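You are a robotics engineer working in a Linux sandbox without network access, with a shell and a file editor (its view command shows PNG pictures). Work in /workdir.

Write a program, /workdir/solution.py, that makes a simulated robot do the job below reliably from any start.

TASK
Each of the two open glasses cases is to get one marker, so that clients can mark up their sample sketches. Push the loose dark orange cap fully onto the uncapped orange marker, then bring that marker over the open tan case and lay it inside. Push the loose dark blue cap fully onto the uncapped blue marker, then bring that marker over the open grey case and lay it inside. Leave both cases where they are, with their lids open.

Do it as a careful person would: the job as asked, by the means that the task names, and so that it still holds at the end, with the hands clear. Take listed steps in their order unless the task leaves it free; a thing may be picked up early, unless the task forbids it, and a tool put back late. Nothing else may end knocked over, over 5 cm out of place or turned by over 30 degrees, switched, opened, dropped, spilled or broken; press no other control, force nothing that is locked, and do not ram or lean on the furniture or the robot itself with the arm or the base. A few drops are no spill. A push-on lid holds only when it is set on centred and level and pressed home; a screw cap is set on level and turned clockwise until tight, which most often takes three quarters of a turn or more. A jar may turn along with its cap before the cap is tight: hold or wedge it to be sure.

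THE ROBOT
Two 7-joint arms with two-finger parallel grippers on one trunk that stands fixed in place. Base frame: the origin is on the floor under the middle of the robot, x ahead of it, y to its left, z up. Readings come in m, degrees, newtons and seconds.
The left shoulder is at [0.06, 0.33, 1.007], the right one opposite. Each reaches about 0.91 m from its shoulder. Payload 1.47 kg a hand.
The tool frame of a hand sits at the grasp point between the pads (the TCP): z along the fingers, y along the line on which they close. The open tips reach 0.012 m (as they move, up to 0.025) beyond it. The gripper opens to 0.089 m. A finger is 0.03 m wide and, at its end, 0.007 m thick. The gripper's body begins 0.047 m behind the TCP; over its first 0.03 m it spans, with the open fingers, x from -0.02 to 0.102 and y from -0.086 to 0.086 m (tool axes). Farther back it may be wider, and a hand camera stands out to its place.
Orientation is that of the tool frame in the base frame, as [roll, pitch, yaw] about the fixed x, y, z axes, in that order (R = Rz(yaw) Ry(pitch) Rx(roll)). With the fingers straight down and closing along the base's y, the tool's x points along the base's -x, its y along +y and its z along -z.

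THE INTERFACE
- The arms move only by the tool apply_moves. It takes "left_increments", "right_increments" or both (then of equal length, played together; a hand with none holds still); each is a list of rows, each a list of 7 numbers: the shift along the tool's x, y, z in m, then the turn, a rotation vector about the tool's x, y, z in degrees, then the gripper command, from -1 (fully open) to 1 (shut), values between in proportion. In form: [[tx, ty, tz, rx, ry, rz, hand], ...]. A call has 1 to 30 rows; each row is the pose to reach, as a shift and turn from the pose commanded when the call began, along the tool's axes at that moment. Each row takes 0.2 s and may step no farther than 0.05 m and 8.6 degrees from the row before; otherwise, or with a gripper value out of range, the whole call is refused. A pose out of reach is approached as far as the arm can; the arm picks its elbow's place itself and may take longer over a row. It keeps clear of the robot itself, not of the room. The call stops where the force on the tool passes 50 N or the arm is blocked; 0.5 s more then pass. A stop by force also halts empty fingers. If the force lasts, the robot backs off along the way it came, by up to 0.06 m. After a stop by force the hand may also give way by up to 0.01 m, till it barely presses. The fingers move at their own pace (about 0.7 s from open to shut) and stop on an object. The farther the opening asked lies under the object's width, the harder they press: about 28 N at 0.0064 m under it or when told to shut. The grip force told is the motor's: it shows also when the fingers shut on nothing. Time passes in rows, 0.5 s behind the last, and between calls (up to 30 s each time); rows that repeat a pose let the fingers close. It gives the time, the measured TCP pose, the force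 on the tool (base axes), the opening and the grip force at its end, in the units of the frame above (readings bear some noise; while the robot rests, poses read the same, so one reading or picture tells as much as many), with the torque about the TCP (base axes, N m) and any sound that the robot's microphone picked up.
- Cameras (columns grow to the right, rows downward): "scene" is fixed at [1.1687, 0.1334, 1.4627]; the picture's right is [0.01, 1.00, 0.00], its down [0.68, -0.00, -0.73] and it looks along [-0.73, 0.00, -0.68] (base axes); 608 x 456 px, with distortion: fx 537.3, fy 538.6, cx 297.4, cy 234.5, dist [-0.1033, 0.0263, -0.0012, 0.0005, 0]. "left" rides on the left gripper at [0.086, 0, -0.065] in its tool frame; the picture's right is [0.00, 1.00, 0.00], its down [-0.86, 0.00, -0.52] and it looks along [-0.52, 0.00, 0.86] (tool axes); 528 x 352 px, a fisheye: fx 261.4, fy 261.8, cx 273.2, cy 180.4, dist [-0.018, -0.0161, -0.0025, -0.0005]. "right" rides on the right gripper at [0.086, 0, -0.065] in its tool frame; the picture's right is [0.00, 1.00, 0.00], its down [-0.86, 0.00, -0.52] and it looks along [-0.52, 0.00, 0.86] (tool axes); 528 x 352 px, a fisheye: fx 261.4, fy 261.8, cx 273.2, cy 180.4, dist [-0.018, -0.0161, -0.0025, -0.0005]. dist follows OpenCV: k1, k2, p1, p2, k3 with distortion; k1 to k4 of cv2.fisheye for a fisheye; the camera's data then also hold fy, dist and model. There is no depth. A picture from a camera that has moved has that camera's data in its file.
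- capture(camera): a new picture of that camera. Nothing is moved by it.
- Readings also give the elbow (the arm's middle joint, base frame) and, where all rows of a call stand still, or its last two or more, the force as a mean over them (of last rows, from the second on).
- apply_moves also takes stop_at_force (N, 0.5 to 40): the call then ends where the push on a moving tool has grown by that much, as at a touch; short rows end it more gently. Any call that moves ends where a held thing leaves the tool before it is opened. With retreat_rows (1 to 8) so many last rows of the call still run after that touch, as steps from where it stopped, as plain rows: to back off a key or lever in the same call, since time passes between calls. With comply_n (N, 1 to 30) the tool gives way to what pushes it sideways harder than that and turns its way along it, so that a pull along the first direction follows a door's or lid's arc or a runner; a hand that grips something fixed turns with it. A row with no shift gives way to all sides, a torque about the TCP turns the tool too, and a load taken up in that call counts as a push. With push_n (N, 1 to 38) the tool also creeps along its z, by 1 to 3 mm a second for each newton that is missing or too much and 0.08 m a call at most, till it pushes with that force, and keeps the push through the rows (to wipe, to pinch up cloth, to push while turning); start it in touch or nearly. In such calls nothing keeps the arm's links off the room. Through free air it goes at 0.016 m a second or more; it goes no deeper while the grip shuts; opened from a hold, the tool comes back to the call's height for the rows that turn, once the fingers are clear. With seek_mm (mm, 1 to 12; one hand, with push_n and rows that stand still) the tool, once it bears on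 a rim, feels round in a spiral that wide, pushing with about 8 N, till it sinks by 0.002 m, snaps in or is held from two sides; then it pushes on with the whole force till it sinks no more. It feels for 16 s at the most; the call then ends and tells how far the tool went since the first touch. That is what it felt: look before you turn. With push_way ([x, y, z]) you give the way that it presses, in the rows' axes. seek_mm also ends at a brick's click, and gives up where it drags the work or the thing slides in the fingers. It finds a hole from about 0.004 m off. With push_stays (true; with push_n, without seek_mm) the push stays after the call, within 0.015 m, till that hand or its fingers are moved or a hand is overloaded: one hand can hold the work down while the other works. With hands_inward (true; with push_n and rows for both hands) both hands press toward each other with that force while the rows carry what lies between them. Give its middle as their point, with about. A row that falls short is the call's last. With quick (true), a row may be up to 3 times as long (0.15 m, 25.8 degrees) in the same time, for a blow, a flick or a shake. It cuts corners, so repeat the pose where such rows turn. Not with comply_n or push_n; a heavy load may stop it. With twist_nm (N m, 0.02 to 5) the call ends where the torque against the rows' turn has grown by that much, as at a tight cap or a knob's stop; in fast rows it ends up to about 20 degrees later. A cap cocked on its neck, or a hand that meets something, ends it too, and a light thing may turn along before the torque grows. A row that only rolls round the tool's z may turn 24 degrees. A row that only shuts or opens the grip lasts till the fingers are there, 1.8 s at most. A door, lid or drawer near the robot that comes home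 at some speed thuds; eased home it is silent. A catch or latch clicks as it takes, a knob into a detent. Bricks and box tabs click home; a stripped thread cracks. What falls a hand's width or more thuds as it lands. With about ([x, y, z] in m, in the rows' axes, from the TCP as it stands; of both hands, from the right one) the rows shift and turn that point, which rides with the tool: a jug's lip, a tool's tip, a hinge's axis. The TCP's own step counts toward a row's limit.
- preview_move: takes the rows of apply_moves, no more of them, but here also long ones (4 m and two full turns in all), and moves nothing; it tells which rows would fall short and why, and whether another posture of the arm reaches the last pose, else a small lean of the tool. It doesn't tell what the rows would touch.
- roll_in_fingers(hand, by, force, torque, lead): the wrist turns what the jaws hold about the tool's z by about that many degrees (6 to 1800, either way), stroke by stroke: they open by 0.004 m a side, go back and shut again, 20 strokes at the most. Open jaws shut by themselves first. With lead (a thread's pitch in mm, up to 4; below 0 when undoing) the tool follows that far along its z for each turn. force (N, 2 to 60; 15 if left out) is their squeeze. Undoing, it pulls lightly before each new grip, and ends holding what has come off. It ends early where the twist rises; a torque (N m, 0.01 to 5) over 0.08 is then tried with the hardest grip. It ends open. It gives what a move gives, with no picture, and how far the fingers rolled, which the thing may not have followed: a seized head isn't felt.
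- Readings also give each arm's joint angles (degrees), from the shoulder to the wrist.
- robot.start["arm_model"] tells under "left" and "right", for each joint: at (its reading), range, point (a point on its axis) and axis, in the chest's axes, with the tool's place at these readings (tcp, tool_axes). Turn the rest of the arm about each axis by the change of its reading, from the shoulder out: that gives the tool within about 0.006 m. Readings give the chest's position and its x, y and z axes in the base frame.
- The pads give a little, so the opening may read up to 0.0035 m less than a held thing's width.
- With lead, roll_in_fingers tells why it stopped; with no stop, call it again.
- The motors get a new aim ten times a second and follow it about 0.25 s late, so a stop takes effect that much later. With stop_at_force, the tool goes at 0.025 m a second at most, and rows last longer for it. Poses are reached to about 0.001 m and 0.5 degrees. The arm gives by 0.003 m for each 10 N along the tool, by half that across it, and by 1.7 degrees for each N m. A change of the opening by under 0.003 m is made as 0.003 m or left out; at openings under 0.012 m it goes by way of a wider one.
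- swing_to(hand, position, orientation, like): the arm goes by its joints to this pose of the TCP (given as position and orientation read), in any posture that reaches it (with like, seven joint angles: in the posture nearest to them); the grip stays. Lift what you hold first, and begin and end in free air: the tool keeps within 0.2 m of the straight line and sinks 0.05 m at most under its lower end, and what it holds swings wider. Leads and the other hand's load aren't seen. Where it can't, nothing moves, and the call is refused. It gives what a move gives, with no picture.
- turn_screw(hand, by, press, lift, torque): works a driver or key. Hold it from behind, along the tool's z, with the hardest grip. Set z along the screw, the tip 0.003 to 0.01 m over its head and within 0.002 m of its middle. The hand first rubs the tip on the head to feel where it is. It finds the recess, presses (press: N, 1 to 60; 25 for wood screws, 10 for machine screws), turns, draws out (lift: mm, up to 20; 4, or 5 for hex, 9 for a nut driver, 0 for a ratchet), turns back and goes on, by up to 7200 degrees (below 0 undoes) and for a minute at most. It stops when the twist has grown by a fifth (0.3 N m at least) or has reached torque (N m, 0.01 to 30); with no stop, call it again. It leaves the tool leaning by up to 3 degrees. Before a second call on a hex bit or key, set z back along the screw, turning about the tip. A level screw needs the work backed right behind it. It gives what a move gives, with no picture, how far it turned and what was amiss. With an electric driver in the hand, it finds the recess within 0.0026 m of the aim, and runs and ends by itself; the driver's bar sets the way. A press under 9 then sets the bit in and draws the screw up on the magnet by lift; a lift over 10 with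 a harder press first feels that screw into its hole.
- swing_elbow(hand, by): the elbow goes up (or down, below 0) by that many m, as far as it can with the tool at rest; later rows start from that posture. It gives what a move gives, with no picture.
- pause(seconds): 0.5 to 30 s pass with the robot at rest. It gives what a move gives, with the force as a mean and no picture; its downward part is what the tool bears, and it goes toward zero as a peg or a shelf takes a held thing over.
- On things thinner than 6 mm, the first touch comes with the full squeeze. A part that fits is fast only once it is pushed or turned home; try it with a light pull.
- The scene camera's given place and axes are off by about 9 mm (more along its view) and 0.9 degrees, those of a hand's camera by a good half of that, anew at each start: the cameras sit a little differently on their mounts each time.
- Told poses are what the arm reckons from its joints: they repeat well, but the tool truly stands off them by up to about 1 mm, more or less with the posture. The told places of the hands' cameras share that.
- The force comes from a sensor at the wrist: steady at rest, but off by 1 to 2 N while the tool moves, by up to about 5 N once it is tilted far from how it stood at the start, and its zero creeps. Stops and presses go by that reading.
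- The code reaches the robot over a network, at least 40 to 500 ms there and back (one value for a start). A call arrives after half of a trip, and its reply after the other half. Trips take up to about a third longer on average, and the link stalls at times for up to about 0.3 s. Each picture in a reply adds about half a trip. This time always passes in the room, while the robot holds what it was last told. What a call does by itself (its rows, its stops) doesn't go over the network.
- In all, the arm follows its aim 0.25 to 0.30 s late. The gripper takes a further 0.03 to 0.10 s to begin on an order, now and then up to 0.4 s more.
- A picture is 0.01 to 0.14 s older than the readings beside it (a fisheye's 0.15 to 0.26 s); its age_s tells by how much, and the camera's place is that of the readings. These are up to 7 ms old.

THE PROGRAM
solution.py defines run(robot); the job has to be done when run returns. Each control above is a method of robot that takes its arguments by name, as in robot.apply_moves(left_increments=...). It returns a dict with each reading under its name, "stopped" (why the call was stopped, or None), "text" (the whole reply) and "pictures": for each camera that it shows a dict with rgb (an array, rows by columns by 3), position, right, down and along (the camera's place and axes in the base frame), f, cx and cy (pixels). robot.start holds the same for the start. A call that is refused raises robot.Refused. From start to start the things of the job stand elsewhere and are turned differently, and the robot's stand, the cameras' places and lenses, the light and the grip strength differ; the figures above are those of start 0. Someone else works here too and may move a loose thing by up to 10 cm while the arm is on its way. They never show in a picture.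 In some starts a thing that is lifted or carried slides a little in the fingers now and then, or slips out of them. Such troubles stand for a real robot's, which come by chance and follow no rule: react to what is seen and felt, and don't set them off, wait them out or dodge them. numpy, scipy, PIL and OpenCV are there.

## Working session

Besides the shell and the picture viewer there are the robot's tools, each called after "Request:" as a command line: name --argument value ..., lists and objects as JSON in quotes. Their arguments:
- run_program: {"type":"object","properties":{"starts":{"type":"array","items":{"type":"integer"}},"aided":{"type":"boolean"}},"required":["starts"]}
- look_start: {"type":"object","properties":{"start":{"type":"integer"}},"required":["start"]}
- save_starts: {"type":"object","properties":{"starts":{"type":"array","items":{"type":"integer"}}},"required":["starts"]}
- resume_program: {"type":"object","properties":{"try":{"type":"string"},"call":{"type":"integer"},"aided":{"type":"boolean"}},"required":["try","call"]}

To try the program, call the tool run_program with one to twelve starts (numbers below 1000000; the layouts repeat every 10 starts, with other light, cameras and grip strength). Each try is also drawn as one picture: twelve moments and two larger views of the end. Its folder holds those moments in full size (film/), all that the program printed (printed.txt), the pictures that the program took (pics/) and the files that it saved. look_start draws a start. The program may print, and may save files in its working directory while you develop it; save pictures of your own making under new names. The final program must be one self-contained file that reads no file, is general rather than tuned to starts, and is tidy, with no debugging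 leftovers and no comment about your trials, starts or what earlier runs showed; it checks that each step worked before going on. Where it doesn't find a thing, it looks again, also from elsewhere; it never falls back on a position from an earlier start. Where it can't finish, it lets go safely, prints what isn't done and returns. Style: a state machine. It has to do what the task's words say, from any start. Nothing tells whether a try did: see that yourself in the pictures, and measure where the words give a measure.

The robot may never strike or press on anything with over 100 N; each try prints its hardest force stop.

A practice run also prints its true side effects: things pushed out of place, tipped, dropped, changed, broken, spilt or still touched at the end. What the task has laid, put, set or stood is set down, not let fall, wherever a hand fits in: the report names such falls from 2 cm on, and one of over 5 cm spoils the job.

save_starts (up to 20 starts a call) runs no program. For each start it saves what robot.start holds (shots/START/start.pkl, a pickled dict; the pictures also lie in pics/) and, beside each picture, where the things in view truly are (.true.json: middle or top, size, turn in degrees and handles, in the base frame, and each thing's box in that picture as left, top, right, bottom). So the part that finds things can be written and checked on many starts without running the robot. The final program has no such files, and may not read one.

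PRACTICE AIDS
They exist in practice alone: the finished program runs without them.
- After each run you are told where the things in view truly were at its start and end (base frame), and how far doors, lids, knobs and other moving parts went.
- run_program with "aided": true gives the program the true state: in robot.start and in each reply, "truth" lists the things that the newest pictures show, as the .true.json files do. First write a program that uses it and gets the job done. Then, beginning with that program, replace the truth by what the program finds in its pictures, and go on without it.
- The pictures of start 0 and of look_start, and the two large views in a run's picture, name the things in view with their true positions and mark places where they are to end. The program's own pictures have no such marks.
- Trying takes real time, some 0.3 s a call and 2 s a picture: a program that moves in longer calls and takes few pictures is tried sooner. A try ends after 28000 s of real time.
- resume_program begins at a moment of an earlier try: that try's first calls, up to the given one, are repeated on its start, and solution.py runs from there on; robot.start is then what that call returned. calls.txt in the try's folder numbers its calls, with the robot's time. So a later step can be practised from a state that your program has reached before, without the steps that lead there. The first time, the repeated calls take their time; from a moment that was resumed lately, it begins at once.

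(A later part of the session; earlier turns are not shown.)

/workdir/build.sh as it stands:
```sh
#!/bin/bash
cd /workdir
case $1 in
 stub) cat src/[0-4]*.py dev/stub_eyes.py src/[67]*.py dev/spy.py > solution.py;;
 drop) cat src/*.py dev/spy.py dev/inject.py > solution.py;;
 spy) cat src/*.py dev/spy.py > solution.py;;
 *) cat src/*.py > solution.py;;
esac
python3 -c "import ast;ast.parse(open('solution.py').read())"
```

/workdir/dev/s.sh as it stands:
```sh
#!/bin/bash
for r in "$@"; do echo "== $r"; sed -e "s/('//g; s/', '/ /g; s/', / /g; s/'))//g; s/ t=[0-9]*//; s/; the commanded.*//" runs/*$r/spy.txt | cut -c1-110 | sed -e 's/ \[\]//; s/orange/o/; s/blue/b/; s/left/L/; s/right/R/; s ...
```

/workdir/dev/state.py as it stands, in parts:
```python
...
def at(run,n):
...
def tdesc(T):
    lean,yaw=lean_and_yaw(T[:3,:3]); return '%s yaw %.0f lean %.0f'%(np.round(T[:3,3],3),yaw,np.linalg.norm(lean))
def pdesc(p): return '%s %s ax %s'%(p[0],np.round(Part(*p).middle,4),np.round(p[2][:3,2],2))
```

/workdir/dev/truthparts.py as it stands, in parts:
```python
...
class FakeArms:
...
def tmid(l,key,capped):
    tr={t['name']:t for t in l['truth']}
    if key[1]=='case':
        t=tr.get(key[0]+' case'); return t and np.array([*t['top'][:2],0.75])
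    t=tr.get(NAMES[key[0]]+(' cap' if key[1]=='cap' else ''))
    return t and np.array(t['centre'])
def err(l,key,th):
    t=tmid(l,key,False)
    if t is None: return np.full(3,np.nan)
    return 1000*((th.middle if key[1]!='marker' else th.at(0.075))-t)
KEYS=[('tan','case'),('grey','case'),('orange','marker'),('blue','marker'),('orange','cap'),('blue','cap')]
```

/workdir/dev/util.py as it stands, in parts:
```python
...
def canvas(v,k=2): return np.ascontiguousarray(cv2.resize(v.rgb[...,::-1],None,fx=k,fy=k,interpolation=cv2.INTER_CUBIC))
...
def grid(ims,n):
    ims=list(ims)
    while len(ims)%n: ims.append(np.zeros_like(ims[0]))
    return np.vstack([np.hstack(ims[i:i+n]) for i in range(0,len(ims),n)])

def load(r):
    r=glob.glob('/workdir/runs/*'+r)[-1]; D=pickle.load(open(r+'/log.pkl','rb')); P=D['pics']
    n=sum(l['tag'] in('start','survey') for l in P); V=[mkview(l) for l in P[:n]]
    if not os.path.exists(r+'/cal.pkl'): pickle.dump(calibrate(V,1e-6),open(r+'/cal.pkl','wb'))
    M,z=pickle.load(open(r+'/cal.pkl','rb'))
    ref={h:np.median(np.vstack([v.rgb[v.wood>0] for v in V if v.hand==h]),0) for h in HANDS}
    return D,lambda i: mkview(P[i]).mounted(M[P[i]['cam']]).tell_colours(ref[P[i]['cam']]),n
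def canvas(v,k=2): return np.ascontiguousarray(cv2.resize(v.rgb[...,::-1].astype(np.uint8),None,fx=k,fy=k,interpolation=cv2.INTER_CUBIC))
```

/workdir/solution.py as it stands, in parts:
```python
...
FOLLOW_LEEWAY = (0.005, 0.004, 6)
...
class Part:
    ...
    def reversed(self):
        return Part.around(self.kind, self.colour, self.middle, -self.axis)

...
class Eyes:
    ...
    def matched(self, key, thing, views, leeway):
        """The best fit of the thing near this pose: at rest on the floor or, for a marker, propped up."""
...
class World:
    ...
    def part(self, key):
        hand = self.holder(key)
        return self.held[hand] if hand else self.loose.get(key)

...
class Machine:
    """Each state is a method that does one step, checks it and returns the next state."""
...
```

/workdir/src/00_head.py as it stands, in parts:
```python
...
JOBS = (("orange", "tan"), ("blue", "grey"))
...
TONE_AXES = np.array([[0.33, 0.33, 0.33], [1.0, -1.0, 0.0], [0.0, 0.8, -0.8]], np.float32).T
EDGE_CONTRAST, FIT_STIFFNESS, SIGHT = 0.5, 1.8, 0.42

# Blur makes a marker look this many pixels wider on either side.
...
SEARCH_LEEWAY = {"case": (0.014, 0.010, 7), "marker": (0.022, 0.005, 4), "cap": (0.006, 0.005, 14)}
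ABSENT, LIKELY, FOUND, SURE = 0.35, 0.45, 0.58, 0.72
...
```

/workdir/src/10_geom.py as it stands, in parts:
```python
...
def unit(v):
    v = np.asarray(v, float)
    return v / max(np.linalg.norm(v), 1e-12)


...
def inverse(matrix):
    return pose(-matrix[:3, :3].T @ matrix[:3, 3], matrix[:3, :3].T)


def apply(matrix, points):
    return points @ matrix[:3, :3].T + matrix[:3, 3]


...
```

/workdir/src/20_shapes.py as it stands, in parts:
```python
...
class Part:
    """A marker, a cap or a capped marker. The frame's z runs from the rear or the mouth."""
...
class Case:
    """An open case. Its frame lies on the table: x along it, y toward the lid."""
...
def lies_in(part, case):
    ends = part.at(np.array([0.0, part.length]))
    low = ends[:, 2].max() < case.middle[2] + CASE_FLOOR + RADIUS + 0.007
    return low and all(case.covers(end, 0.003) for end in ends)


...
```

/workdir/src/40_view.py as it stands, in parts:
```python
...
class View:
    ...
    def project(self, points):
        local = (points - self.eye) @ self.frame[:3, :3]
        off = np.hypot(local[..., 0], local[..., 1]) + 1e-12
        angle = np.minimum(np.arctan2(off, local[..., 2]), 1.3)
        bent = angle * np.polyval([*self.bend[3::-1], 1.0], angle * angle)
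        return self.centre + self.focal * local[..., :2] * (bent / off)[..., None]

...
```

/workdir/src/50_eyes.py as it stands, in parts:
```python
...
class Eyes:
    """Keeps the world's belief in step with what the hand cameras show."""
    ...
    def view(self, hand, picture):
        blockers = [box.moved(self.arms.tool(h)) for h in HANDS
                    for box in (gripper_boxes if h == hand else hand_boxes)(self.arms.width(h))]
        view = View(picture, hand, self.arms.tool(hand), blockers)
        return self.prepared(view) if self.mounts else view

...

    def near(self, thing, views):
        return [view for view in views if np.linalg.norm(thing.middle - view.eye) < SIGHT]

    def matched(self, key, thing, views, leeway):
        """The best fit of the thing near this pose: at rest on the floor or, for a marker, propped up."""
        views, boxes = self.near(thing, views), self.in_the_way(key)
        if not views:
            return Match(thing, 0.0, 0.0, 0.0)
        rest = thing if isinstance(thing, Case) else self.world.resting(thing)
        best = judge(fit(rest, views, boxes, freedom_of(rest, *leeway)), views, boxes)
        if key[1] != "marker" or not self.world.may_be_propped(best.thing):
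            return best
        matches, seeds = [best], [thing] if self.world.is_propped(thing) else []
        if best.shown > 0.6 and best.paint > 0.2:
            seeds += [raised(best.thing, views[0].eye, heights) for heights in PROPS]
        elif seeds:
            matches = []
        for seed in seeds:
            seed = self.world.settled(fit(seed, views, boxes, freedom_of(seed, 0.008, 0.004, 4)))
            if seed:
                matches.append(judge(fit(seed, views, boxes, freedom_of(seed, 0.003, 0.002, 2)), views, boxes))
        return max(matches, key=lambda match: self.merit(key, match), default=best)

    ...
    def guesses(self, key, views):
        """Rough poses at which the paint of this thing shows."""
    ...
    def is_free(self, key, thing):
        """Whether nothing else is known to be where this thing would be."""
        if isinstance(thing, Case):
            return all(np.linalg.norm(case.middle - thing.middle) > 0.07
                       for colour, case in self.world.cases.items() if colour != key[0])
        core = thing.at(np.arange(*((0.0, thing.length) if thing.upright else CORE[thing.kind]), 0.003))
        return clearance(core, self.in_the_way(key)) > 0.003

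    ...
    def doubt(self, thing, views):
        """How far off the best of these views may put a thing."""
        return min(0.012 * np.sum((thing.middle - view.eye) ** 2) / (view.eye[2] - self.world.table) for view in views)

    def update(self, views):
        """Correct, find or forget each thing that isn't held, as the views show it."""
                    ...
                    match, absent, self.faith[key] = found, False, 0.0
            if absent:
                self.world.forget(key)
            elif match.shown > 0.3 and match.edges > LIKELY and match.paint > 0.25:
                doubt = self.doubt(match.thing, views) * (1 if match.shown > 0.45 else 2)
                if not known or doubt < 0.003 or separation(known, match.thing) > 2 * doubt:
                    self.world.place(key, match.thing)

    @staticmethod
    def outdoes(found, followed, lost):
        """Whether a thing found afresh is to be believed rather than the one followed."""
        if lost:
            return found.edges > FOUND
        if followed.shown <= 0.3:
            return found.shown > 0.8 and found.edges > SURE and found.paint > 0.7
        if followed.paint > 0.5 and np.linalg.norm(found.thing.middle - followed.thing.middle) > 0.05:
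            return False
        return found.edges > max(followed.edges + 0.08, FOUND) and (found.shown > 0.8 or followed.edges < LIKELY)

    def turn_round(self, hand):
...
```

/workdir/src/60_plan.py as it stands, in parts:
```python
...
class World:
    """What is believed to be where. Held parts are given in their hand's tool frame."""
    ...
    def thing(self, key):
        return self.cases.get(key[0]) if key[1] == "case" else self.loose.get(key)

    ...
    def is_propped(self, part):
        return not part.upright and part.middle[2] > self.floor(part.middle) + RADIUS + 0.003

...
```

```bash
cd /workdir && export OMP_NUM_THREADS=1 OPENBLAS_NUM_THREADS=1 && dev/s.sh 021_start102 021_start104; cat > dev/t14.py <<'E'
exec(open('/workdir/dev/state.py').read())
# review pictures: all candidate matches of the laid marker
for run in sys.argv[1:]:
    D,get,n=load(run)
    for i,l in enumerate(D['pics']):
        if l['tag']!='review': continue
        b=l['belief']; W=World(); W.table=b['table']; W.cases={k:Case(k,f) for k,f in b['cases'].items()}; W.loose={k:Part(*p) for k,p in b['loose'].items()}; W.capped={'orange','blue'}
        E=Eyes(FakeArms(l),W); v=get(i)
        col,cc=min(JOBS,key=lambda j:np.linalg.norm(W.cases[j[1]].middle-v.eye)); key=(col,'marker'); m0=W.loose[key]
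        loc=lambda p:np.round(1000*apply(inverse(W.cases[cc].frame),p.at(np.array([0,p.length])))).astype(int).tolist()
        print(run,i,col,'before',loc(m0),'err',np.round(err(l,key,m0),1),'case err',np.round(err(l,(cc,'case'),W.cases[cc]),1))
        om=E.merit
        def merit(k,m):
            r=om(k,m)
            if k==key and os.environ.get('V'): print('      ',loc(m.thing),'shown %.2f edges %.2f paint %.2f merit %.2f'%(m.shown,m.edges,m.paint,r))
            return r
        E.merit=merit; E.update([v]); m=W.loose.get(key)
        print('   after',m and loc(m),m and np.round(err(l,key,m),1),'case err',np.round(err(l,(cc,'case'),W.cases[cc]),1),'in' if m and lies_in(m,W.cases[cc]) else 'NOT IN')
E
V=1 python3 dev/t14.py 021_start102 | awk '!s[$0]++' | head -60;  python3 dev/t14.py 021_start104
```

```text
== 021_start102
9 take L o m;21 sd;31 take L o cap;42 sd;52 take L o cap;64 sd;73 slip_on;99 press;131 take L o m;144 lay;155 take R b m;169 sd;180 take L b cap;194 sd;205 take L b cap;215 sd;224 slip_on;250 press;280 take R b m;292 lay;303 review;309 take L o m;313 take L o m;323 lay;333 review;337 take L o m;341 take L o m;351 lay;361 review;365 take L o m;369 take L o m;379 lay;389 review;393 take L o m;397 take L o m;407 lay;417 give_up;
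== 021_start104
9 take L o m;21 sd;31 take R o cap;45 sd;55 take R o cap;67 sd;76 slip_on;101 press;135 take L o m;149 lay;160 take R b m;173 sd;183 take L b cap;198 sd;207 take L b cap;218 sd;228 slip_on;253 press;287 take R b m;300 lay;311 review;
021_start102 70 orange before [[-80, -2, 10], [78, -2, 10]] err [ 0.  -0.2 -0.4] case err [-0.1 -0.8 -0. ]
       [[-80, -2, 10], [78, -2, 10]] shown 1.00 edges 0.75 paint 0.96 merit 0.75
       [[-79, -1, 10], [78, -1, 25]] shown 1.00 edges 0.80 paint 0.97 merit 0.75
       [[-78, 0, 30], [79, -2, 10]] shown 1.00 edges 0.81 paint 0.95 merit 0.76
       [[-77, 0, 30], [81, -1, 28]] shown 1.00 edges 0.75 paint 0.93 merit 0.70
       [[-80, -2, 10], [78, -2, 10]] shown 1.00 edges 0.76 paint 0.96 merit 0.76
       [[-79, -2, 10], [78, -1, 27]] shown 1.00 edges 0.79 paint 0.97 merit 0.74
   after [[-78, 0, 30], [79, -2, 10]] [ 1.3 -0.9 10.1] case err [-0.1 -0.8 -0. ] NOT IN
021_start102 77 orange before [[-80, -6, 10], [78, -6, 10]] err [ 0.4  0.1 -0.4] case err [ 2.9  0.7 -0. ]
       [[-80, -6, 10], [78, -5, 10]] shown 1.00 edges 0.76 paint 0.95 merit 0.76
       [[-80, -6, 10], [78, -4, 23]] shown 1.00 edges 0.79 paint 0.95 merit 0.74
       [[-78, -4, 30], [78, -6, 10]] shown 1.00 edges 0.82 paint 0.92 merit 0.77
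       [[-80, -6, 10], [78, -5, 10]] shown 1.00 edges 0.75 paint 0.94 merit 0.75
       [[-80, -6, 10], [78, -4, 25]] shown 1.00 edges 0.79 paint 0.95 merit 0.74
   after [[-78, -4, 30], [78, -6, 10]] [ 1.8 -0.2 10.1] case err [ 2.9  0.7 -0. ] NOT IN
021_start102 84 orange before [[-80, -7, 10], [78, -5, 10]] err [ 0.2 -0.3 -0.4] case err [ 2.6  0.2 -0. ]
       [[-80, -7, 10], [78, -5, 10]] shown 1.00 edges 0.76 paint 0.96 merit 0.76
       [[-78, -5, 30], [78, -5, 10]] shown 1.00 edges 0.81 paint 0.94 merit 0.76
       [[-80, -7, 10], [78, -5, 10]] shown 1.00 edges 0.74 paint 0.95 merit 0.74
       [[-80, -7, 10], [78, -4, 24]] shown 1.00 edges 0.79 paint 0.96 merit 0.74
   after [[-78, -5, 30], [78, -5, 10]] [ 1.3 -0.7 10.1] case err [ 2.6  0.2 -0. ] NOT IN
021_start102 91 orange before [[-80, -2, 10], [78, -1, 10]] err [ 0.2 -0.1 -0.4] case err [ 2.7  0.5 -0. ]
       [[-79, -2, 10], [79, -1, 10]] shown 1.00 edges 0.77 paint 0.96 merit 0.77
       [[-79, -1, 10], [77, 0, 30]] shown 1.00 edges 0.77 paint 0.96 merit 0.72
       [[-78, 0, 30], [79, -1, 10]] shown 1.00 edges 0.84 paint 0.95 merit 0.79
   after [[-78, 0, 30], [79, -1, 10]] [ 1.5 -0.9 10.1] case err [ 2.7  0.5 -0. ] NOT IN
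021_start104 70 orange before [[80, 4, 10], [-78, 5, 10]] err [ 0.2  0.3 -0.4] case err [-0.3 -2.  -0. ]
   after [[80, 4, 10], [-78, 5, 10]] [ 0.2  0.3 -0.4] case err [-0.3 -2.  -0. ] in
021_start104 71 blue before [[80, -2, 10], [-78, -1, 10]] err [ 0.2  0.3 -0.4] case err [-0.9  1.4 -0. ]
   after [[80, -2, 10], [-78, -1, 10]] [ 0.2  0.8 -0.4] case err [-0.9  1.4 -0. ] in
```

```bash
cd /workdir && export OMP_NUM_THREADS=1 OPENBLAS_NUM_THREADS=1 && cat > dev/t15.py <<'E'
exec(open('/workdir/dev/state.py').read())
# the picture after each laying: merit of the floor pose against the best propped one
for run in sys.argv[1:]:
    D,get,n=load(run); out=[]
    for i,l in enumerate(D['pics']):
        b=l['belief']
        if l['tag']!='lay' or b['held'][l['cam']]: continue
        W=World(); W.table=b['table']; W.cases={k:Case(k,f) for k,f in b['cases'].items()}; W.loose={k:Part(*p) for k,p in b['loose'].items()}; W.capped={p.colour for p in W.loose.values() if p.kind=='capped'}
        E=Eyes(FakeArms(l),W); v=get(i)
        col,cc=min(JOBS,key=lambda j:np.linalg.norm(W.cases[j[1]].middle-v.eye)); key=(col,'marker')
        if key not in W.loose: continue
        om=E.merit; S={True:0,False:0}
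        def merit(k,m):
            r=om(k,m)
            if k==key: p=W.is_propped(m.thing); S[bool(p)]=max(S[bool(p)],r)
            return r
        E.merit=merit; E.update([v]); m=W.loose.get(key)
        ends=abs(apply(inverse(W.cases[cc].frame),m.at(np.array([0,m.length])))[:,0]).max()
        out.append('%s %.2f/%+.2f d%.1f x%.1f%s'%(col[0],S[False],S[False]-S[True],1000*E.doubt(m,[v]),1000*ends,'' if lies_in(m,W.cases[cc]) else ' OUT'))
    print(run,'; '.join(out),flush=True)
E
R=$(ls -d runs/014_* runs/018_* runs/019_* runs/021_* | sed 's/runs\///'); echo $R | tr ' ' '\n' | xargs -P2 -n6 timeout 550 python3 dev/t15.py
```

```text
014_start41 o 0.75/+0.15 d2.4 x79.3; b 0.74/+0.07 d2.2 x79.4
014_start34 o 0.70/+0.13 d2.2 x80.2; b 0.71/+0.04 d2.2 x79.7
014_start36 o 0.73/+0.14 d2.2 x79.2; b 0.78/+0.13 d2.1 x79.5
014_start42 o 0.72/+0.10 d2.1 x79.1; b 0.70/+0.09 d2.5 x79.8
014_start37 o 0.84/+0.18 d2.0 x79.6; b 0.74/+0.10 d2.1 x79.8
014_start43 o 0.72/+0.10 d2.2 x79.9; b 0.78/+0.15 d2.1 x79.6
014_start38 o 0.73/+0.14 d2.1 x79.3; b 0.83/+0.14 d2.2 x79.4
014_start39 o 0.71/+0.28 d2.3 x79.4; b 0.75/+0.12 d2.2 x79.4
018_start44 o 0.68/+0.10 d2.1 x80.4; b 0.71/+0.06 d2.1 x79.9
014_start40 o 0.75/+0.14 d2.1 x79.8; b 0.72/+0.07 d2.3 x79.6
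018_start48 o 0.79/+0.18 d2.1 x80.1; b 0.78/+0.11 d2.2 x80.5
018_start45 o 0.70/+0.15 d2.2 x80.1; b 0.75/+0.16 d2.1 x80.4
018_start49 o 0.74/+0.13 d2.0 x79.6; b 0.77/+0.14 d2.3 x80.0
018_start47 o 0.84/+0.19 d2.2 x80.3; b 0.80/+0.15 d2.2 x80.3
018_start51 o 0.78/+0.13 d2.1 x79.8; b 0.77/+0.12 d2.1 x79.7
019_start57 o 0.76/+0.16 d2.3 x79.9; b 0.73/+0.11 d2.1 x80.3
019_start54 o 0.71/+0.11 d2.1 x79.8; b 0.80/+0.14 d2.1 x79.8
019_start58 o 0.81/+0.21 d2.0 x79.5; b 0.76/+0.07 d2.0 x79.3
019_start59 o 0.76/+0.23 d2.4 x80.5; b 0.78/+0.15 d2.3 x79.6
019_start55 o 0.73/+0.08 d2.0 x79.7; b 0.74/+0.09 d2.1 x79.9
019_start56 o 0.77/+0.18 d2.2 x80.0; b 0.76/+0.11 d2.0 x80.0
021_start102 o 0.70/+0.06 d2.2 x80.0; b 0.76/+0.10 d2.2 x79.3; o 0.68/+0.05 d2.2 x79.9; o 0.71/+0.10 d2.2 x79.8; o 0.70/+0.04 d2.2 x79.7; o 0.71/+0.05 d2.2 x79.9
021_start104 o 0.65/+0.07 d2.3 x80.0; b 0.72/+0.08 d2.1 x80.0
```

```bash
cd /workdir && export OMP_NUM_THREADS=1 OPENBLAS_NUM_THREADS=1 && python3 - <<'E'
def edit(p,pairs):
    s=open(p).read()
    for a,b in pairs:
        assert s.count(a)==1,(p,a)
        s=s.replace(a,b)
    open(p,'w').write(s)
edit('src/00_head.py',[('''EDGE_CONTRAST, FIT_STIFFNESS, SIGHT = 0.5, 1.8, 0.42
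''','''EDGE_CONTRAST, FIT_STIFFNESS = 0.5, 1.8

# Things are fitted up to this far from a camera; only from close by does a marker's width tell its height.
SIGHT, CLOSE_BY = 0.42, 0.21
''')])
edit('src/50_eyes.py',[('''    def near(self, thing, views):
        return [view for view in views if np.linalg.norm(thing.middle - view.eye) < SIGHT]
''','''    @staticmethod
    def near(thing, views, distance=SIGHT):
        return [view for view in views if np.linalg.norm(thing.middle - view.eye) < distance]
'''),
('''            return best
        matches, seeds''','''            return best
        if best.edges > FOUND and self.is_free(key, best.thing) and not self.near(thing, views, CLOSE_BY):
            return best
        matches, seeds''')])
E
python3 dev/t14.py 021_start102; python3 - <<'E'
exec(open('/workdir/dev/state.py').read())
for run in ('021_start102','019_start59','019_start54'):
    D,get,n=load(run)
    for i,l in enumerate(D['pics']):
        b=l['belief']
        if l['tag']=='lay' and not b['held'][l['cam']]:
            print(run,i,min(round(float(np.linalg.norm(Part(*p).middle-get(i).eye)),3) for p in b['loose'].values()),end='; ')
E
echo; head -12 dev/t12.py | cut -c1-200
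```

```text
021_start102 70 orange before [[-80, -2, 10], [78, -2, 10]] err [ 0.  -0.2 -0.4] case err [-0.1 -0.8 -0. ]
   after [[-80, -2, 10], [78, -2, 10]] [ 0.  -0.2 -0.4] case err [-0.1 -0.8 -0. ] in
021_start102 77 orange before [[-80, -6, 10], [78, -6, 10]] err [ 0.4  0.1 -0.4] case err [ 2.9  0.7 -0. ]
   after [[-80, -6, 10], [78, -6, 10]] [ 0.4  0.1 -0.4] case err [ 2.9  0.7 -0. ] in
021_start102 84 orange before [[-80, -7, 10], [78, -5, 10]] err [ 0.2 -0.3 -0.4] case err [ 2.6  0.2 -0. ]
   after [[-80, -7, 10], [78, -5, 10]] [ 0.2 -0.3 -0.4] case err [ 2.6  0.2 -0. ] in
021_start102 91 orange before [[-80, -2, 10], [78, -1, 10]] err [ 0.2 -0.1 -0.4] case err [ 2.7  0.5 -0. ]
   after [[-80, -2, 10], [78, -1, 10]] [ 0.2 -0.1 -0.4] case err [ 2.7  0.5 -0. ] in
021_start102 38 0.175; 021_start102 69 0.172; 021_start102 76 0.174; 021_start102 83 0.174; 021_start102 90 0.175; 021_start102 97 0.174; 019_start59 38 0.168; 019_start59 78 0.175; 019_start54 38 0.163; 019_start54 73 0.163; 
exec(open('/workdir/dev/state.py').read())
ims=[]
for a in sys.argv[1:]:
    run,col,idx=a.split(':'); D,get,n=load(run); key=(col,'marker')
    for i in map(int,idx.split(',')):
        l=D['pics'][i]; v=get(i); W=World(); W.table=.75; b=l['belief']; W.cases={k:Case(k,f) for k,f in b['cases'].items()}; W.loose={k:Part(*q) for k,q in b['loose'].items()}; W.held={h:q and Part(*
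        th=W.loose[key]; bx=E.in_the_way(key); e=err(l,key,th); T=th.moved(pose(-e/1000*[1,1,0]))
        md=lambda m: '%s sh %.2f e %.2f p %.2f'%(np.round(err(l,key,m.thing)[:2]),m.shown,m.edges,m.paint)
        print(run,i,'known',np.round(e[:2]),'| narrow',md(E.matched(key,th,[v],FOLLOW_LEEWAY)),'| wide',md(E.matched(key,th,[v],SEARCH_LEEWAY['marker'])),'| true',md(E.matched(key,T,[v],FOLLOW_LEEWAY)
        im=canvas(v,1); draw(im,v,T,bx,1); ims.append(im)
cv2.imwrite('dev/a.png',grid(ims,3))
```

```bash
cd /workdir && cat > dev/force.py <<'E'

# ---- development only: force the rare paths
_fetch,_follow,_turn,_letgo=Machine.fetch,Eyes.follow,Eyes.turn_round,Machine.let_go
FORCED=Counter()
def fetch(s,part,hands):
    k=(part.kind,part.colour)
    if k in(('cap','orange'),('marker','blue'),('capped','blue')) and not part.upright and not FORCED[k]:
        FORCED[k]=1; s.target=World.key(part); return s.shove
    return _fetch(s,part,hands)
def follow(s,key,thing,views):
    if key==('blue','cap') and FORCED['flip']==1: return s.matched(key,thing,views,FOLLOW_LEEWAY)
    return _follow(s,key,thing,views)
def turn_round(s,hand):
    FORCED['flip']=2; print('   TURN ROUND'); return _turn(s,hand)
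def let_go(s,hand):
    key=World.key(s.world.held[hand]); _letgo(s,hand)
    if key==('blue','cap') and not FORCED['flip']:
        FORCED['flip']=1; s.world.loose[key]=s.world.loose[key].reversed(); print('   FLIP')
_outdoes=Eyes.outdoes
Eyes.outdoes=staticmethod(lambda f,m,l: False if FORCED['flip']==1 and f.thing.colour=='blue' and getattr(f.thing,'kind','')=='cap' and not l else _outdoes(f,m,l))
Machine.fetch,Eyes.follow,Eyes.turn_round,Machine.let_go=fetch,follow,turn_round,let_go
E
sed -i 's| spy) cat| force) cat src/*.py dev/spy.py dev/force.py > solution.py;;\n spy) cat|' build.sh && ./build.sh force && tail -3 solution.py | cut -c1-80
```

```text
_outdoes=Eyes.outdoes
Eyes.outdoes=staticmethod(lambda f,m,l: False if FORCED['flip']==1 and f.thing.c
Machine.fetch,Eyes.follow,Eyes.turn_round,Machine.let_go=fetch,follow,turn_round
```

Request:
run_program --starts '[60,63,65]' --aided true

```text
start 60: the program ran to its end; ended at 822 s after 409 calls; force stops 0; side effects: none; picture: runs/022_start60/film.png
truly, at the start (base frame, m): carrot orange marker middle [0.695, 0.02, 0.758], turned -90.0 degrees; tan case top [0.58, 0.4, 0.752], turned -40.0 degrees; harbour blue marker middle [0.625, -0.03, 0.758], turned -90.0 degrees; grey case top [0.524, -0.138, 0.752], turned -18.0 degrees; grey case lid middle [0.543, -0.08, 0.808], turned to 100.0 degrees (shut 0.0, open 100.0); grey glasses case middle [0.524, -0.138, 0.761], turned -18.0 degrees; harbour blue marker cap middle [0.58, 0.11, 0.769], turned -90.0 degrees; tan glasses case middle [0.58, 0.4, 0.761], turned -40.0 degrees; tan case lid middle [0.619, 0.447, 0.808], turned to 100.0 degrees (shut 0.0, open 100.0); carrot orange marker cap middle [0.68, 0.1, 0.769],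 turned -90.0 degrees
truly, at the end (base frame, m): carrot orange marker middle [0.575, 0.403, 0.76], turned -130.0 degrees; tan case top [0.579, 0.401, 0.752], turned -40.0 degrees; harbour blue marker middle [0.519, -0.138, 0.76], turned -108.0 degrees; grey case top [0.524, -0.138, 0.752], turned -18.0 degrees; tan case lid middle [0.618, 0.448, 0.808], turned to 100.0 degrees (shut 0.0, open 100.0); tan glasses case middle [0.579, 0.401, 0.761], turned -40.0 degrees; carrot orange marker cap middle [0.624, 0.362, 0.76], turned -130.0 degrees; harbour blue marker cap middle [0.579, -0.158, 0.76], turned -108.0 degrees; grey glasses case middle [0.524, -0.138, 0.761], turned -18.0 degrees; caliper slide middle [0.827, -0.366, 0.753], slid to 0.0 (shut 0.0, open 0.15); grey case lid middle [0.543, -0.08, 0.808], turned to 100.0 degrees (shut 0.0, open 100.0); eraser middle [0.83, -0.26, 0.756], turned -20.0 degrees; caliper middle [0.824, -0.434, 0.752], turned -90.0 degrees
truly, parts that move: grey case lid turns from 0 (shut) to 100 (open) degrees: 100 at the start, 100 to 100 on the way, 100 at the end; tan case lid turns from 0 (shut) to 100 (open) degrees: 100 at the start, 100 to 100 on the way, 100 at the end; caliper slide slides from 0 (shut) to 150 (open) mm: 0 at the start, 0 to 0 on the way, 0 at the end; ruler roller turns from 0 (shut) to 360 (open) degrees: 0.1 at the start, 0.1 to 0.1 on the way, 0.1 at the end; gold sunglasses inner arm turns from 0 (shut) to 86 (open) degrees: -0 at the start, -0 to -0 on the way, -0 at the end
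{'The orange cap slipped out of the ': 1, 'Both markers are capped and lie in': 1}

start 63: the program ran to its end; ended at 621 s after 374 calls; force stops 0; side effects: none; picture: runs/022_start63/film.png
truly, at the start (base frame, m): carrot orange marker middle [0.695, -0.03, 0.758], turned -90.0 degrees; tan case top [0.688, 0.165, 0.752], turned 80.0 degrees; harbour blue marker middle [0.625, -0.08, 0.758], turned -90.0 degrees; grey case top [0.615, -0.241, 0.752], turned -156.0 degrees; grey case lid middle [0.64, -0.297, 0.808], turned to 100.0 degrees (shut 0.0, open 100.0); tan case lid middle [0.628, 0.175, 0.808], turned to 100.0 degrees (shut 0.0, open 100.0); grey glasses case middle [0.615, -0.241, 0.761], turned -156.0 degrees; harbour blue marker cap middle [0.58, 0.06, 0.769], turned -90.0 degrees; tan glasses case middle [0.688, 0.165, 0.761], turned 80.0 degrees; carrot orange marker cap middle [0.68, 0.05, 0.769], turned -90.0 degrees; eraser middle [0.83, -0.31, 0.756], turned -20.0 degrees; caliper slide middle [0.827, -0.417, 0.753], slid to 0.0 (shut 0.0, open 0.15); caliper middle [0.824, -0.484, 0.752], turned -90.0 degrees; black felt pen cap middle [0.886, -0.162, 0.757], turned -120.0 degrees
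truly, at the end (base frame, m): carrot orange marker middle [0.688, 0.17, 0.76], turned 170.0 degrees; tan case top [0.688, 0.166, 0.752], turned 80.0 degrees; harbour blue marker middle [0.611, -0.241, 0.76], turned -66.0 degrees; grey case top [0.615, -0.241, 0.752], turned -156.0 degrees; grey case lid middle [0.64, -0.297, 0.808], turned to 100.0 degrees (shut 0.0, open 100.0); grey glasses case middle [0.615, -0.241, 0.761], turned -156.0 degrees; tan case lid middle [0.628, 0.176, 0.808], turned to 100.0 degrees (shut 0.0, open 100.0); harbour blue marker cap middle [0.669, -0.215, 0.76], turned 114.0 degrees; tan glasses case middle [0.688, 0.166, 0.761], turned 80.0 degrees; eraser middle [0.83, -0.31, 0.756], turned -20.0 degrees; carrot orange marker cap middle [0.676, 0.107, 0.76], turned 170.0 degrees; caliper slide middle [0.827, -0.417, 0.753], slid to 0.0 (shut 0.0, open 0.15); caliper middle [0.824, -0.484, 0.752], turned -90.0 degrees; black felt pen cap middle [0.886, -0.162, 0.757], turned -120.0 degrees; sunglasses sketch middle [1.018, 0.286, 0.75], its own corners [[0.844, 0.318, 0.75], [0.943, 0.126, 0.75], [1.191, 0.254, 0.75], [1.092, 0.446, 0.75]], 100% lying open; blank sheet middle [0.884, 0.632, 0.75], its own corners [[0.854, 0.806, 0.75], [0.708, 0.647, 0.75], [0.913, 0.458, 0.75], [1.06, 0.617, 0.75]], 100% lying open
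truly, parts that move: grey case lid turns from 0 (shut) to 100 (open) degrees: 100 at the start, 100 to 100 on the way, 100 at the end; tan case lid turns from 0 (shut) to 100 (open) degrees: 100 at the start, 100 to 100 on the way, 100 at the end; caliper slide slides from 0 (shut) to 150 (open) mm: 0 at the start, 0 to 0 on the way, 0 at the end; ruler roller turns from 0 (shut) to 360 (open) degrees: 0.1 at the start, 0.1 to 0.1 on the way, 0.1 at the end
{'Both markers are capped and lie in': 1}

start 65: the program ran to its end; ended at 714 s after 424 calls; force stops 0; side effects: none; picture: runs/022_start65/film.png
truly, at the start (base frame, m): carrot orange marker middle [0.645, -0.03, 0.758], turned -90.0 degrees; tan case top [0.557, 0.189, 0.752], turned 12.0 degrees; harbour blue marker middle [0.575, -0.08, 0.758], turned -90.0 degrees; grey case top [0.501, -0.255, 0.752], turned -2.0 degrees; grey case lid middle [0.503, -0.194, 0.808], turned to 100.0 degrees (shut 0.0, open 100.0); tan case lid middle [0.544, 0.249, 0.808], turned to 100.0 degrees (shut 0.0, open 100.0); grey glasses case middle [0.501, -0.255, 0.761], turned -2.0 degrees; tan glasses case middle [0.557, 0.189, 0.761], turned 12.0 degrees; harbour blue marker cap middle [0.53, 0.06, 0.769], turned -90.0 degrees; carrot orange marker cap middle [0.63, 0.05, 0.769], turned -90.0 degrees
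truly, at the end (base frame, m): carrot orange marker middle [0.553, 0.186, 0.76], turned -77.0 degrees; tan case top [0.557, 0.189, 0.752], turned 12.0 degrees; harbour blue marker middle [0.498, -0.256, 0.76], turned 88.0 degrees; grey case top [0.501, -0.255, 0.752], turned -2.0 degrees; tan case lid middle [0.544, 0.248, 0.808], turned to 100.0 degrees (shut 0.0, open 100.0); harbour blue marker cap middle [0.561, -0.259, 0.76], turned -92.0 degrees; grey case lid middle [0.503, -0.194, 0.808], turned to 100.0 degrees (shut 0.0, open 100.0); grey glasses case middle [0.501, -0.255, 0.761], turned -2.0 degrees; carrot orange marker cap middle [0.615, 0.2, 0.76], turned 103.0 degrees; tan glasses case middle [0.557, 0.189, 0.761], turned 12.0 degrees; eraser middle [0.78, -0.31, 0.756], turned -20.0 degrees; caliper slide middle [0.777, -0.417, 0.753], slid to 0.0 (shut 0.0, open 0.15); caliper middle [0.774, -0.484, 0.752], turned -90.0 degrees; black felt pen cap middle [0.836, -0.162, 0.757], turned -120.0 degrees; sunglasses sketch middle [0.968, 0.286, 0.75], its own corners [[0.794, 0.318, 0.75], [0.893, 0.126, 0.75], [1.141, 0.254, 0.75], [1.042, 0.446, 0.75]], 100% lying open; blank sheet middle [0.834, 0.632, 0.75], its own corners [[0.804, 0.806, 0.75], [0.658, 0.647, 0.75], [0.863, 0.458, 0.75], [1.01, 0.617, 0.75]], 100% lying open
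truly, parts that move: grey case lid turns from 0 (shut) to 100 (open) degrees: 100 at the start, 100 to 100 on the way, 100 at the end; tan case lid turns from 0 (shut) to 100 (open) degrees: 100 at the start, 100 to 100 on the way, 100 at the end; caliper slide slides from 0 (shut) to 150 (open) mm: 0 at the start, 0 to 0 on the way, 0 at the end; ruler roller turns from 0 (shut) to 360 (open) degrees: 0.1 at the start, 0.1 to 0.1 on the way, 0.1 at the end
{'Both markers are capped and lie in': 1}
```

```bash
cd /workdir && export OMP_NUM_THREADS=1 OPENBLAS_NUM_THREADS=1 && ./build.sh && dev/s.sh 022_start60 022_start63 022_start65; python3 - <<'E'
exec(open('/workdir/dev/state.py').read())
for run in ('022_start60','022_start63','022_start65'):
    D=pickle.load(open('/workdir/runs/%s/log.pkl'%run,'rb')); P=D['pics']
    for i,l in enumerate(P):
        if l['tag']=='shove' and P[i-1]['tag']=='shove':
            d={k[0][0]+k[1][:3]:np.round(1000*(tmid(l,k,0)-tmid(P[i-1],k,0))).astype(int).tolist() for k in KEYS if tmid(l,k,0) is not None and tmid(P[i-1],k,0) is not None}
            print(run,l['n'],{k:v for k,v in d.items() if any(v)},'hand',np.round(1000*(l['T'][l['cam']]-P[i-1]['T'][l['cam']])[:3,3]).astype(int))
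    print(run,'caliper',[(t['n'],x['centre']) for t in D['trace'][::60] for x in t['truth'] if x['name']=='caliper slide'][:6])
E
```

```text
== 022_start60
9 take L o m;23 sd;33 take R o cap;46 sd;The o cap slipped out of the R hand.;50 search;65 shove R o cap; #74 the force on the tool change;77 take L o cap;87 sd;96 slip_on; cpu 11.8 slip_on;123 press;161 take L o m;175 lay;185 shove L b m;197 take R b m;201 take R b m;211 sd;221 take L b cap;234 sd; FLIP;244 take L b cap;253 sd;263 slip_on; TURN ROUND;283 take L b cap;293 sd;303 slip_on;328 press;362 shove L b m;374 take R b m;386 lay;397 review;
== 022_start63
9 take L o m;24 sd;34 take L o cap;46 sd;55 shove L o cap;69 take L o cap;81 sd;91 slip_on;118 press;154 take L o m;168 lay;180 shove L b m;194 take R b m;199 take R b m;210 sd;220 take L b cap;233 sd; FLIP;242 take L b cap;254 sd;264 slip_on;286 press;318 shove L b m;331 take R b m;336 take R b m;345 lay;357 review;
== 022_start65
9 take L o m;23 sd;32 take L o cap;45 sd;55 shove L o cap;66 take L o cap;77 sd;86 slip_on;115 press;152 take L o m;165 lay;169 lay sb1;170 sd sb2;179 take L o m sb2;189 lay sb2;199 shove L b m;211 take R b m;215 take R b m;225 sd;234 take L b cap;248 sd; FLIP;257 take L b cap;266 sd;276 slip_on; TURN ROUND;294 take L b cap;306 sd;316 slip_on;338 press;376 shove L b m;388 take R b m;399 lay;410 review;
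022_start60 77 {'ocap': [15, -18, 0]} hand [ 14 -15  15]
022_start60 197 {'bmar': [39, 1, 0]} hand [44  2 16]
022_start60 374 {'bmar': [-1, 40, 0], 'bcap': [-3, 41, 0]} hand [ 1 44 15]
022_start60 caliper [(1, [0.827, -0.366, 0.753])]
022_start63 69 {'ocap': [1, 41, 0]} hand [ 2 43 15]
022_start63 194 {'bmar': [38, 0, 0]} hand [45  0 16]
022_start63 331 {'bmar': [12, 39, 0], 'bcap': [11, 38, 0]} hand [10 41 14]
022_start63 caliper [(1, [0.827, -0.417, 0.753]), (265, [0.827, -0.417, 0.753]), (351, [0.827, -0.417, 0.753])]
022_start65 66 {'ocap': [7, 39, 0]} hand [ 0 44 15]
022_start65 211 {'bmar': [39, -2, 0]} hand [44 -3 13]
022_start65 388 {'bmar': [2, 41, 0], 'bcap': [2, 40, 0]} hand [ 1 44 15]
022_start65 caliper [(1, [0.777, -0.417, 0.753]), (94, [0.777, -0.417, 0.753])]
```

```bash
cd /workdir && export OMP_NUM_THREADS=1 OPENBLAS_NUM_THREADS=1 && python3 - <<'E'
exec(open('/workdir/dev/state.py').read())
D=pickle.load(open('/workdir/runs/022_start60/log.pkl','rb'))
for t in D['trace']:
    if 70<=t['n']<=77: print(t['n'],t['name'],tdesc(t['T']['right']),tdesc(t['T']['left']),t['F'],t['stopped'] and t['stopped'][:90])
print([(i,l['n'],l['tag'],l['cam'],tmid(l,('orange','cap'),0)) for i,l in enumerate(D['pics']) if 46<l['n']<78])
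D=pickle.load(open('/workdir/runs/022_start65/log.pkl','rb'))
for t in D['trace']:
    if 160<=t['n']<=172: 
        p=t['belief']['held']['left']; print(t['n'],t['name'],tdesc(t['T']['left']),'w%.4f'%t['w']['left'],p and pdesc(p))
for i,l in enumerate(D['pics']):
    if 160<l['n']<180:
        p=l['belief']['held']['left']; m=tmid(l,('orange','marker'),0); c=tmid(l,('orange','cap'),0)
        print(i,l['n'],l['tag'],p and pdesc(p),'| true',m is not None and apply(inverse(l['T']['left']),m),c is not None and m is not None and unit(c-m)@l['T']['left'][:3,:3])
E
```

```text
70 apply_moves [ 0.615 -0.32   0.911] yaw -0 lean 0 [0.668 0.126 0.806] yaw -45 lean 0 {'left': [0.1, -0.1, 0.0], 'right': [-0.4, 0.1, 0.3]} None
72 apply_moves [ 0.615 -0.32   0.911] yaw -0 lean 0 [0.668 0.126 0.806] yaw -45 lean 0 {'left': [0.1, -0.1, 0.1], 'right': [-0.4, 0.2, 0.1]} None
73 apply_moves [ 0.615 -0.32   0.911] yaw -0 lean 0 [0.673 0.12  0.776] yaw -45 lean 0 {'left': [0.2, -0.1, 0.2], 'right': [-0.4, 0.1, 0.3]} None
74 apply_moves [ 0.615 -0.32   0.911] yaw -0 lean 0 [0.682 0.111 0.776] yaw -45 lean 0 {'left': [-0.1, 0.2, 0.0], 'right': [-0.2, 0.1, 0.3]} stopped in row 5 (left hand): the force on the tool changed by as much as was asked; the c
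75 apply_moves [ 0.615 -0.32   0.911] yaw -0 lean 0 [0.682 0.112 0.822] yaw -45 lean 0 {'left': [0.4, -0.4, 0.1], 'right': [-0.1, 0.1, 0.2]} None
76 apply_moves [ 0.615 -0.32   0.911] yaw -0 lean 0 [0.682 0.112 0.822] yaw -46 lean 0 {'left': [0.4, 0.1, -0.1], 'right': [-0.1, 0.1, 0.2]} None
[(15, 47, 'set_down', 'right', array([0.68 , 0.1  , 0.814])), (16, 56, 'search', 'left', array([0.689, 0.094, 0.757])), (17, 59, 'search', 'left', array([0.689, 0.094, 0.757])), (18, 65, 'search', 'right', array([0.689, 0.094, 0.757])), (19, 71, 'shove', 'left', array([0.689, 0.094, 0.757])), (20, 77, 'shove', 'left', array([0.704, 0.076, 0.757]))]
160 apply_moves [0.68  0.024 0.778] yaw 90 lean 7 w0.0380 None
161 apply_moves [0.681 0.023 0.778] yaw 90 lean 7 w0.0380 None
162 apply_moves [0.681 0.023 0.778] yaw 90 lean 7 w0.0380 None
164 apply_moves [0.681 0.023 0.778] yaw 90 lean 7 w0.0152 None
165 apply_moves [0.68  0.024 0.823] yaw 90 lean 7 w0.0152 capped [-0.0204  0.      0.0234] ax [ 0.99 -0.   -0.13]
168 apply_moves [0.583 0.186 0.838] yaw 13 lean 12 w0.0152 capped [-0.0204  0.      0.0234] ax [ 0.99 -0.   -0.13]
37 163 take None | true [-0.0244 -0.0007  0.0234] [ 0.9918  0.0104 -0.1271]
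38 166 lay capped [-0.0204  0.      0.0234] ax [ 0.99 -0.   -0.13] | true [-0.0239 -0.0001  0.0232] [ 0.9921 -0.0039 -0.1253]
39 169 lay capped [-0.0204  0.      0.0234] ax [ 0.99 -0.   -0.13] | true [-0.0242  0.0002  0.0222] [ 0.9898 -0.003  -0.1426]
40 170 lay capped [-0.02    0.      0.0205] ax [ 0.99 -0.   -0.14] | true [-0.0244  0.0001  0.0212] [ 0.9919 -0.0003 -0.1273]
41 171 set_down capped [-0.02    0.      0.0205] ax [ 0.99 -0.   -0.14] | true [-0.0244  0.0001  0.0212] [ 0.9919 -0.0003 -0.1273]
42 174 set_down capped [-0.02    0.      0.0205] ax [ 0.99 -0.   -0.14] | true [-0.0246  0.0002  0.0215] [ 0.9905 -0.0025 -0.1375]
43 179 set_down None | true [-0.0177 -0.0003  0.0684] [ 0.9903  0.0213 -0.1373]
```

```bash
cd /workdir && export OMP_NUM_THREADS=1 OPENBLAS_NUM_THREADS=1 && python3 - <<'E'
exec(open('/workdir/dev/state.py').read())
D,get,n=load('022_start60'); key=('orange','cap'); ims=[]
for i in (16,17,18):
    l=D['pics'][i]; b=l['belief']; W=World(); W.table=b['table']; W.cases={k:Case(k,f) for k,f in b['cases'].items()}; W.loose={k:Part(*p) for k,p in b['loose'].items()}
    E=Eyes(FakeArms(l),W); v=get(i); print(i,key in W.loose,tdesc(l['T'][l['cam']]))
    ms=[E.matched(key,g,[v],SEARCH_LEEWAY['cap']) for g in E.guesses(key,[v])]
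    for m in sorted(ms,key=lambda m:-m.edges)[:3]: print('   ',np.round(err(l,key,m.thing)),np.round(m.thing.axis,2),'sh %.2f e %.2f p %.2f'%(m.shown,m.edges,m.paint),E.is_free(key,m.thing))
    im=canvas(v,1); u=v.project(tmid(l,key,0)); cv2.circle(im,tuple(int(x) for x in u),30,(0,255,0),1); ims.append(im)
cv2.imwrite('dev/a.png',grid(ims,3))
E
```

```text
16 False [0.644 0.113 0.92 ] yaw -20 lean 20
    [ 1.  0. -0.] [ 0.71 -0.71 -0.04] sh 1.00 e 0.56 p 0.98 True
    [ 2.  1. -0.] [-0.67  0.74 -0.04] sh 1.00 e 0.52 p 1.00 True
    [-191. -171.   -0.] [ 0.01  1.   -0.04] sh 0.31 e 0.51 p 0.72 True
17 False [0.644 0.114 1.02 ] yaw -20 lean 20
    [ 2.  1. -0.] [-0.7   0.72 -0.04] sh 1.00 e 0.52 p 1.00 True
    [ 2.  1. -0.] [ 0.7  -0.71 -0.04] sh 1.00 e 0.52 p 1.00 True
    [-6. 11. 13.] [0. 0. 1.] sh 1.00 e 0.48 p 1.00 True
18 False [ 0.581 -0.021  1.   ] yaw 31 lean 20
    [ 1.  0. -0.] [ 0.7  -0.71 -0.04] sh 1.00 e 0.88 p 1.00 True
    [ 1.  1. -0.] [-0.66  0.75 -0.04] sh 1.00 e 0.78 p 1.00 True
    [-4.  5. -0.] [ 0.69 -0.72 -0.04] sh 1.00 e 0.50 p 0.84 True
```

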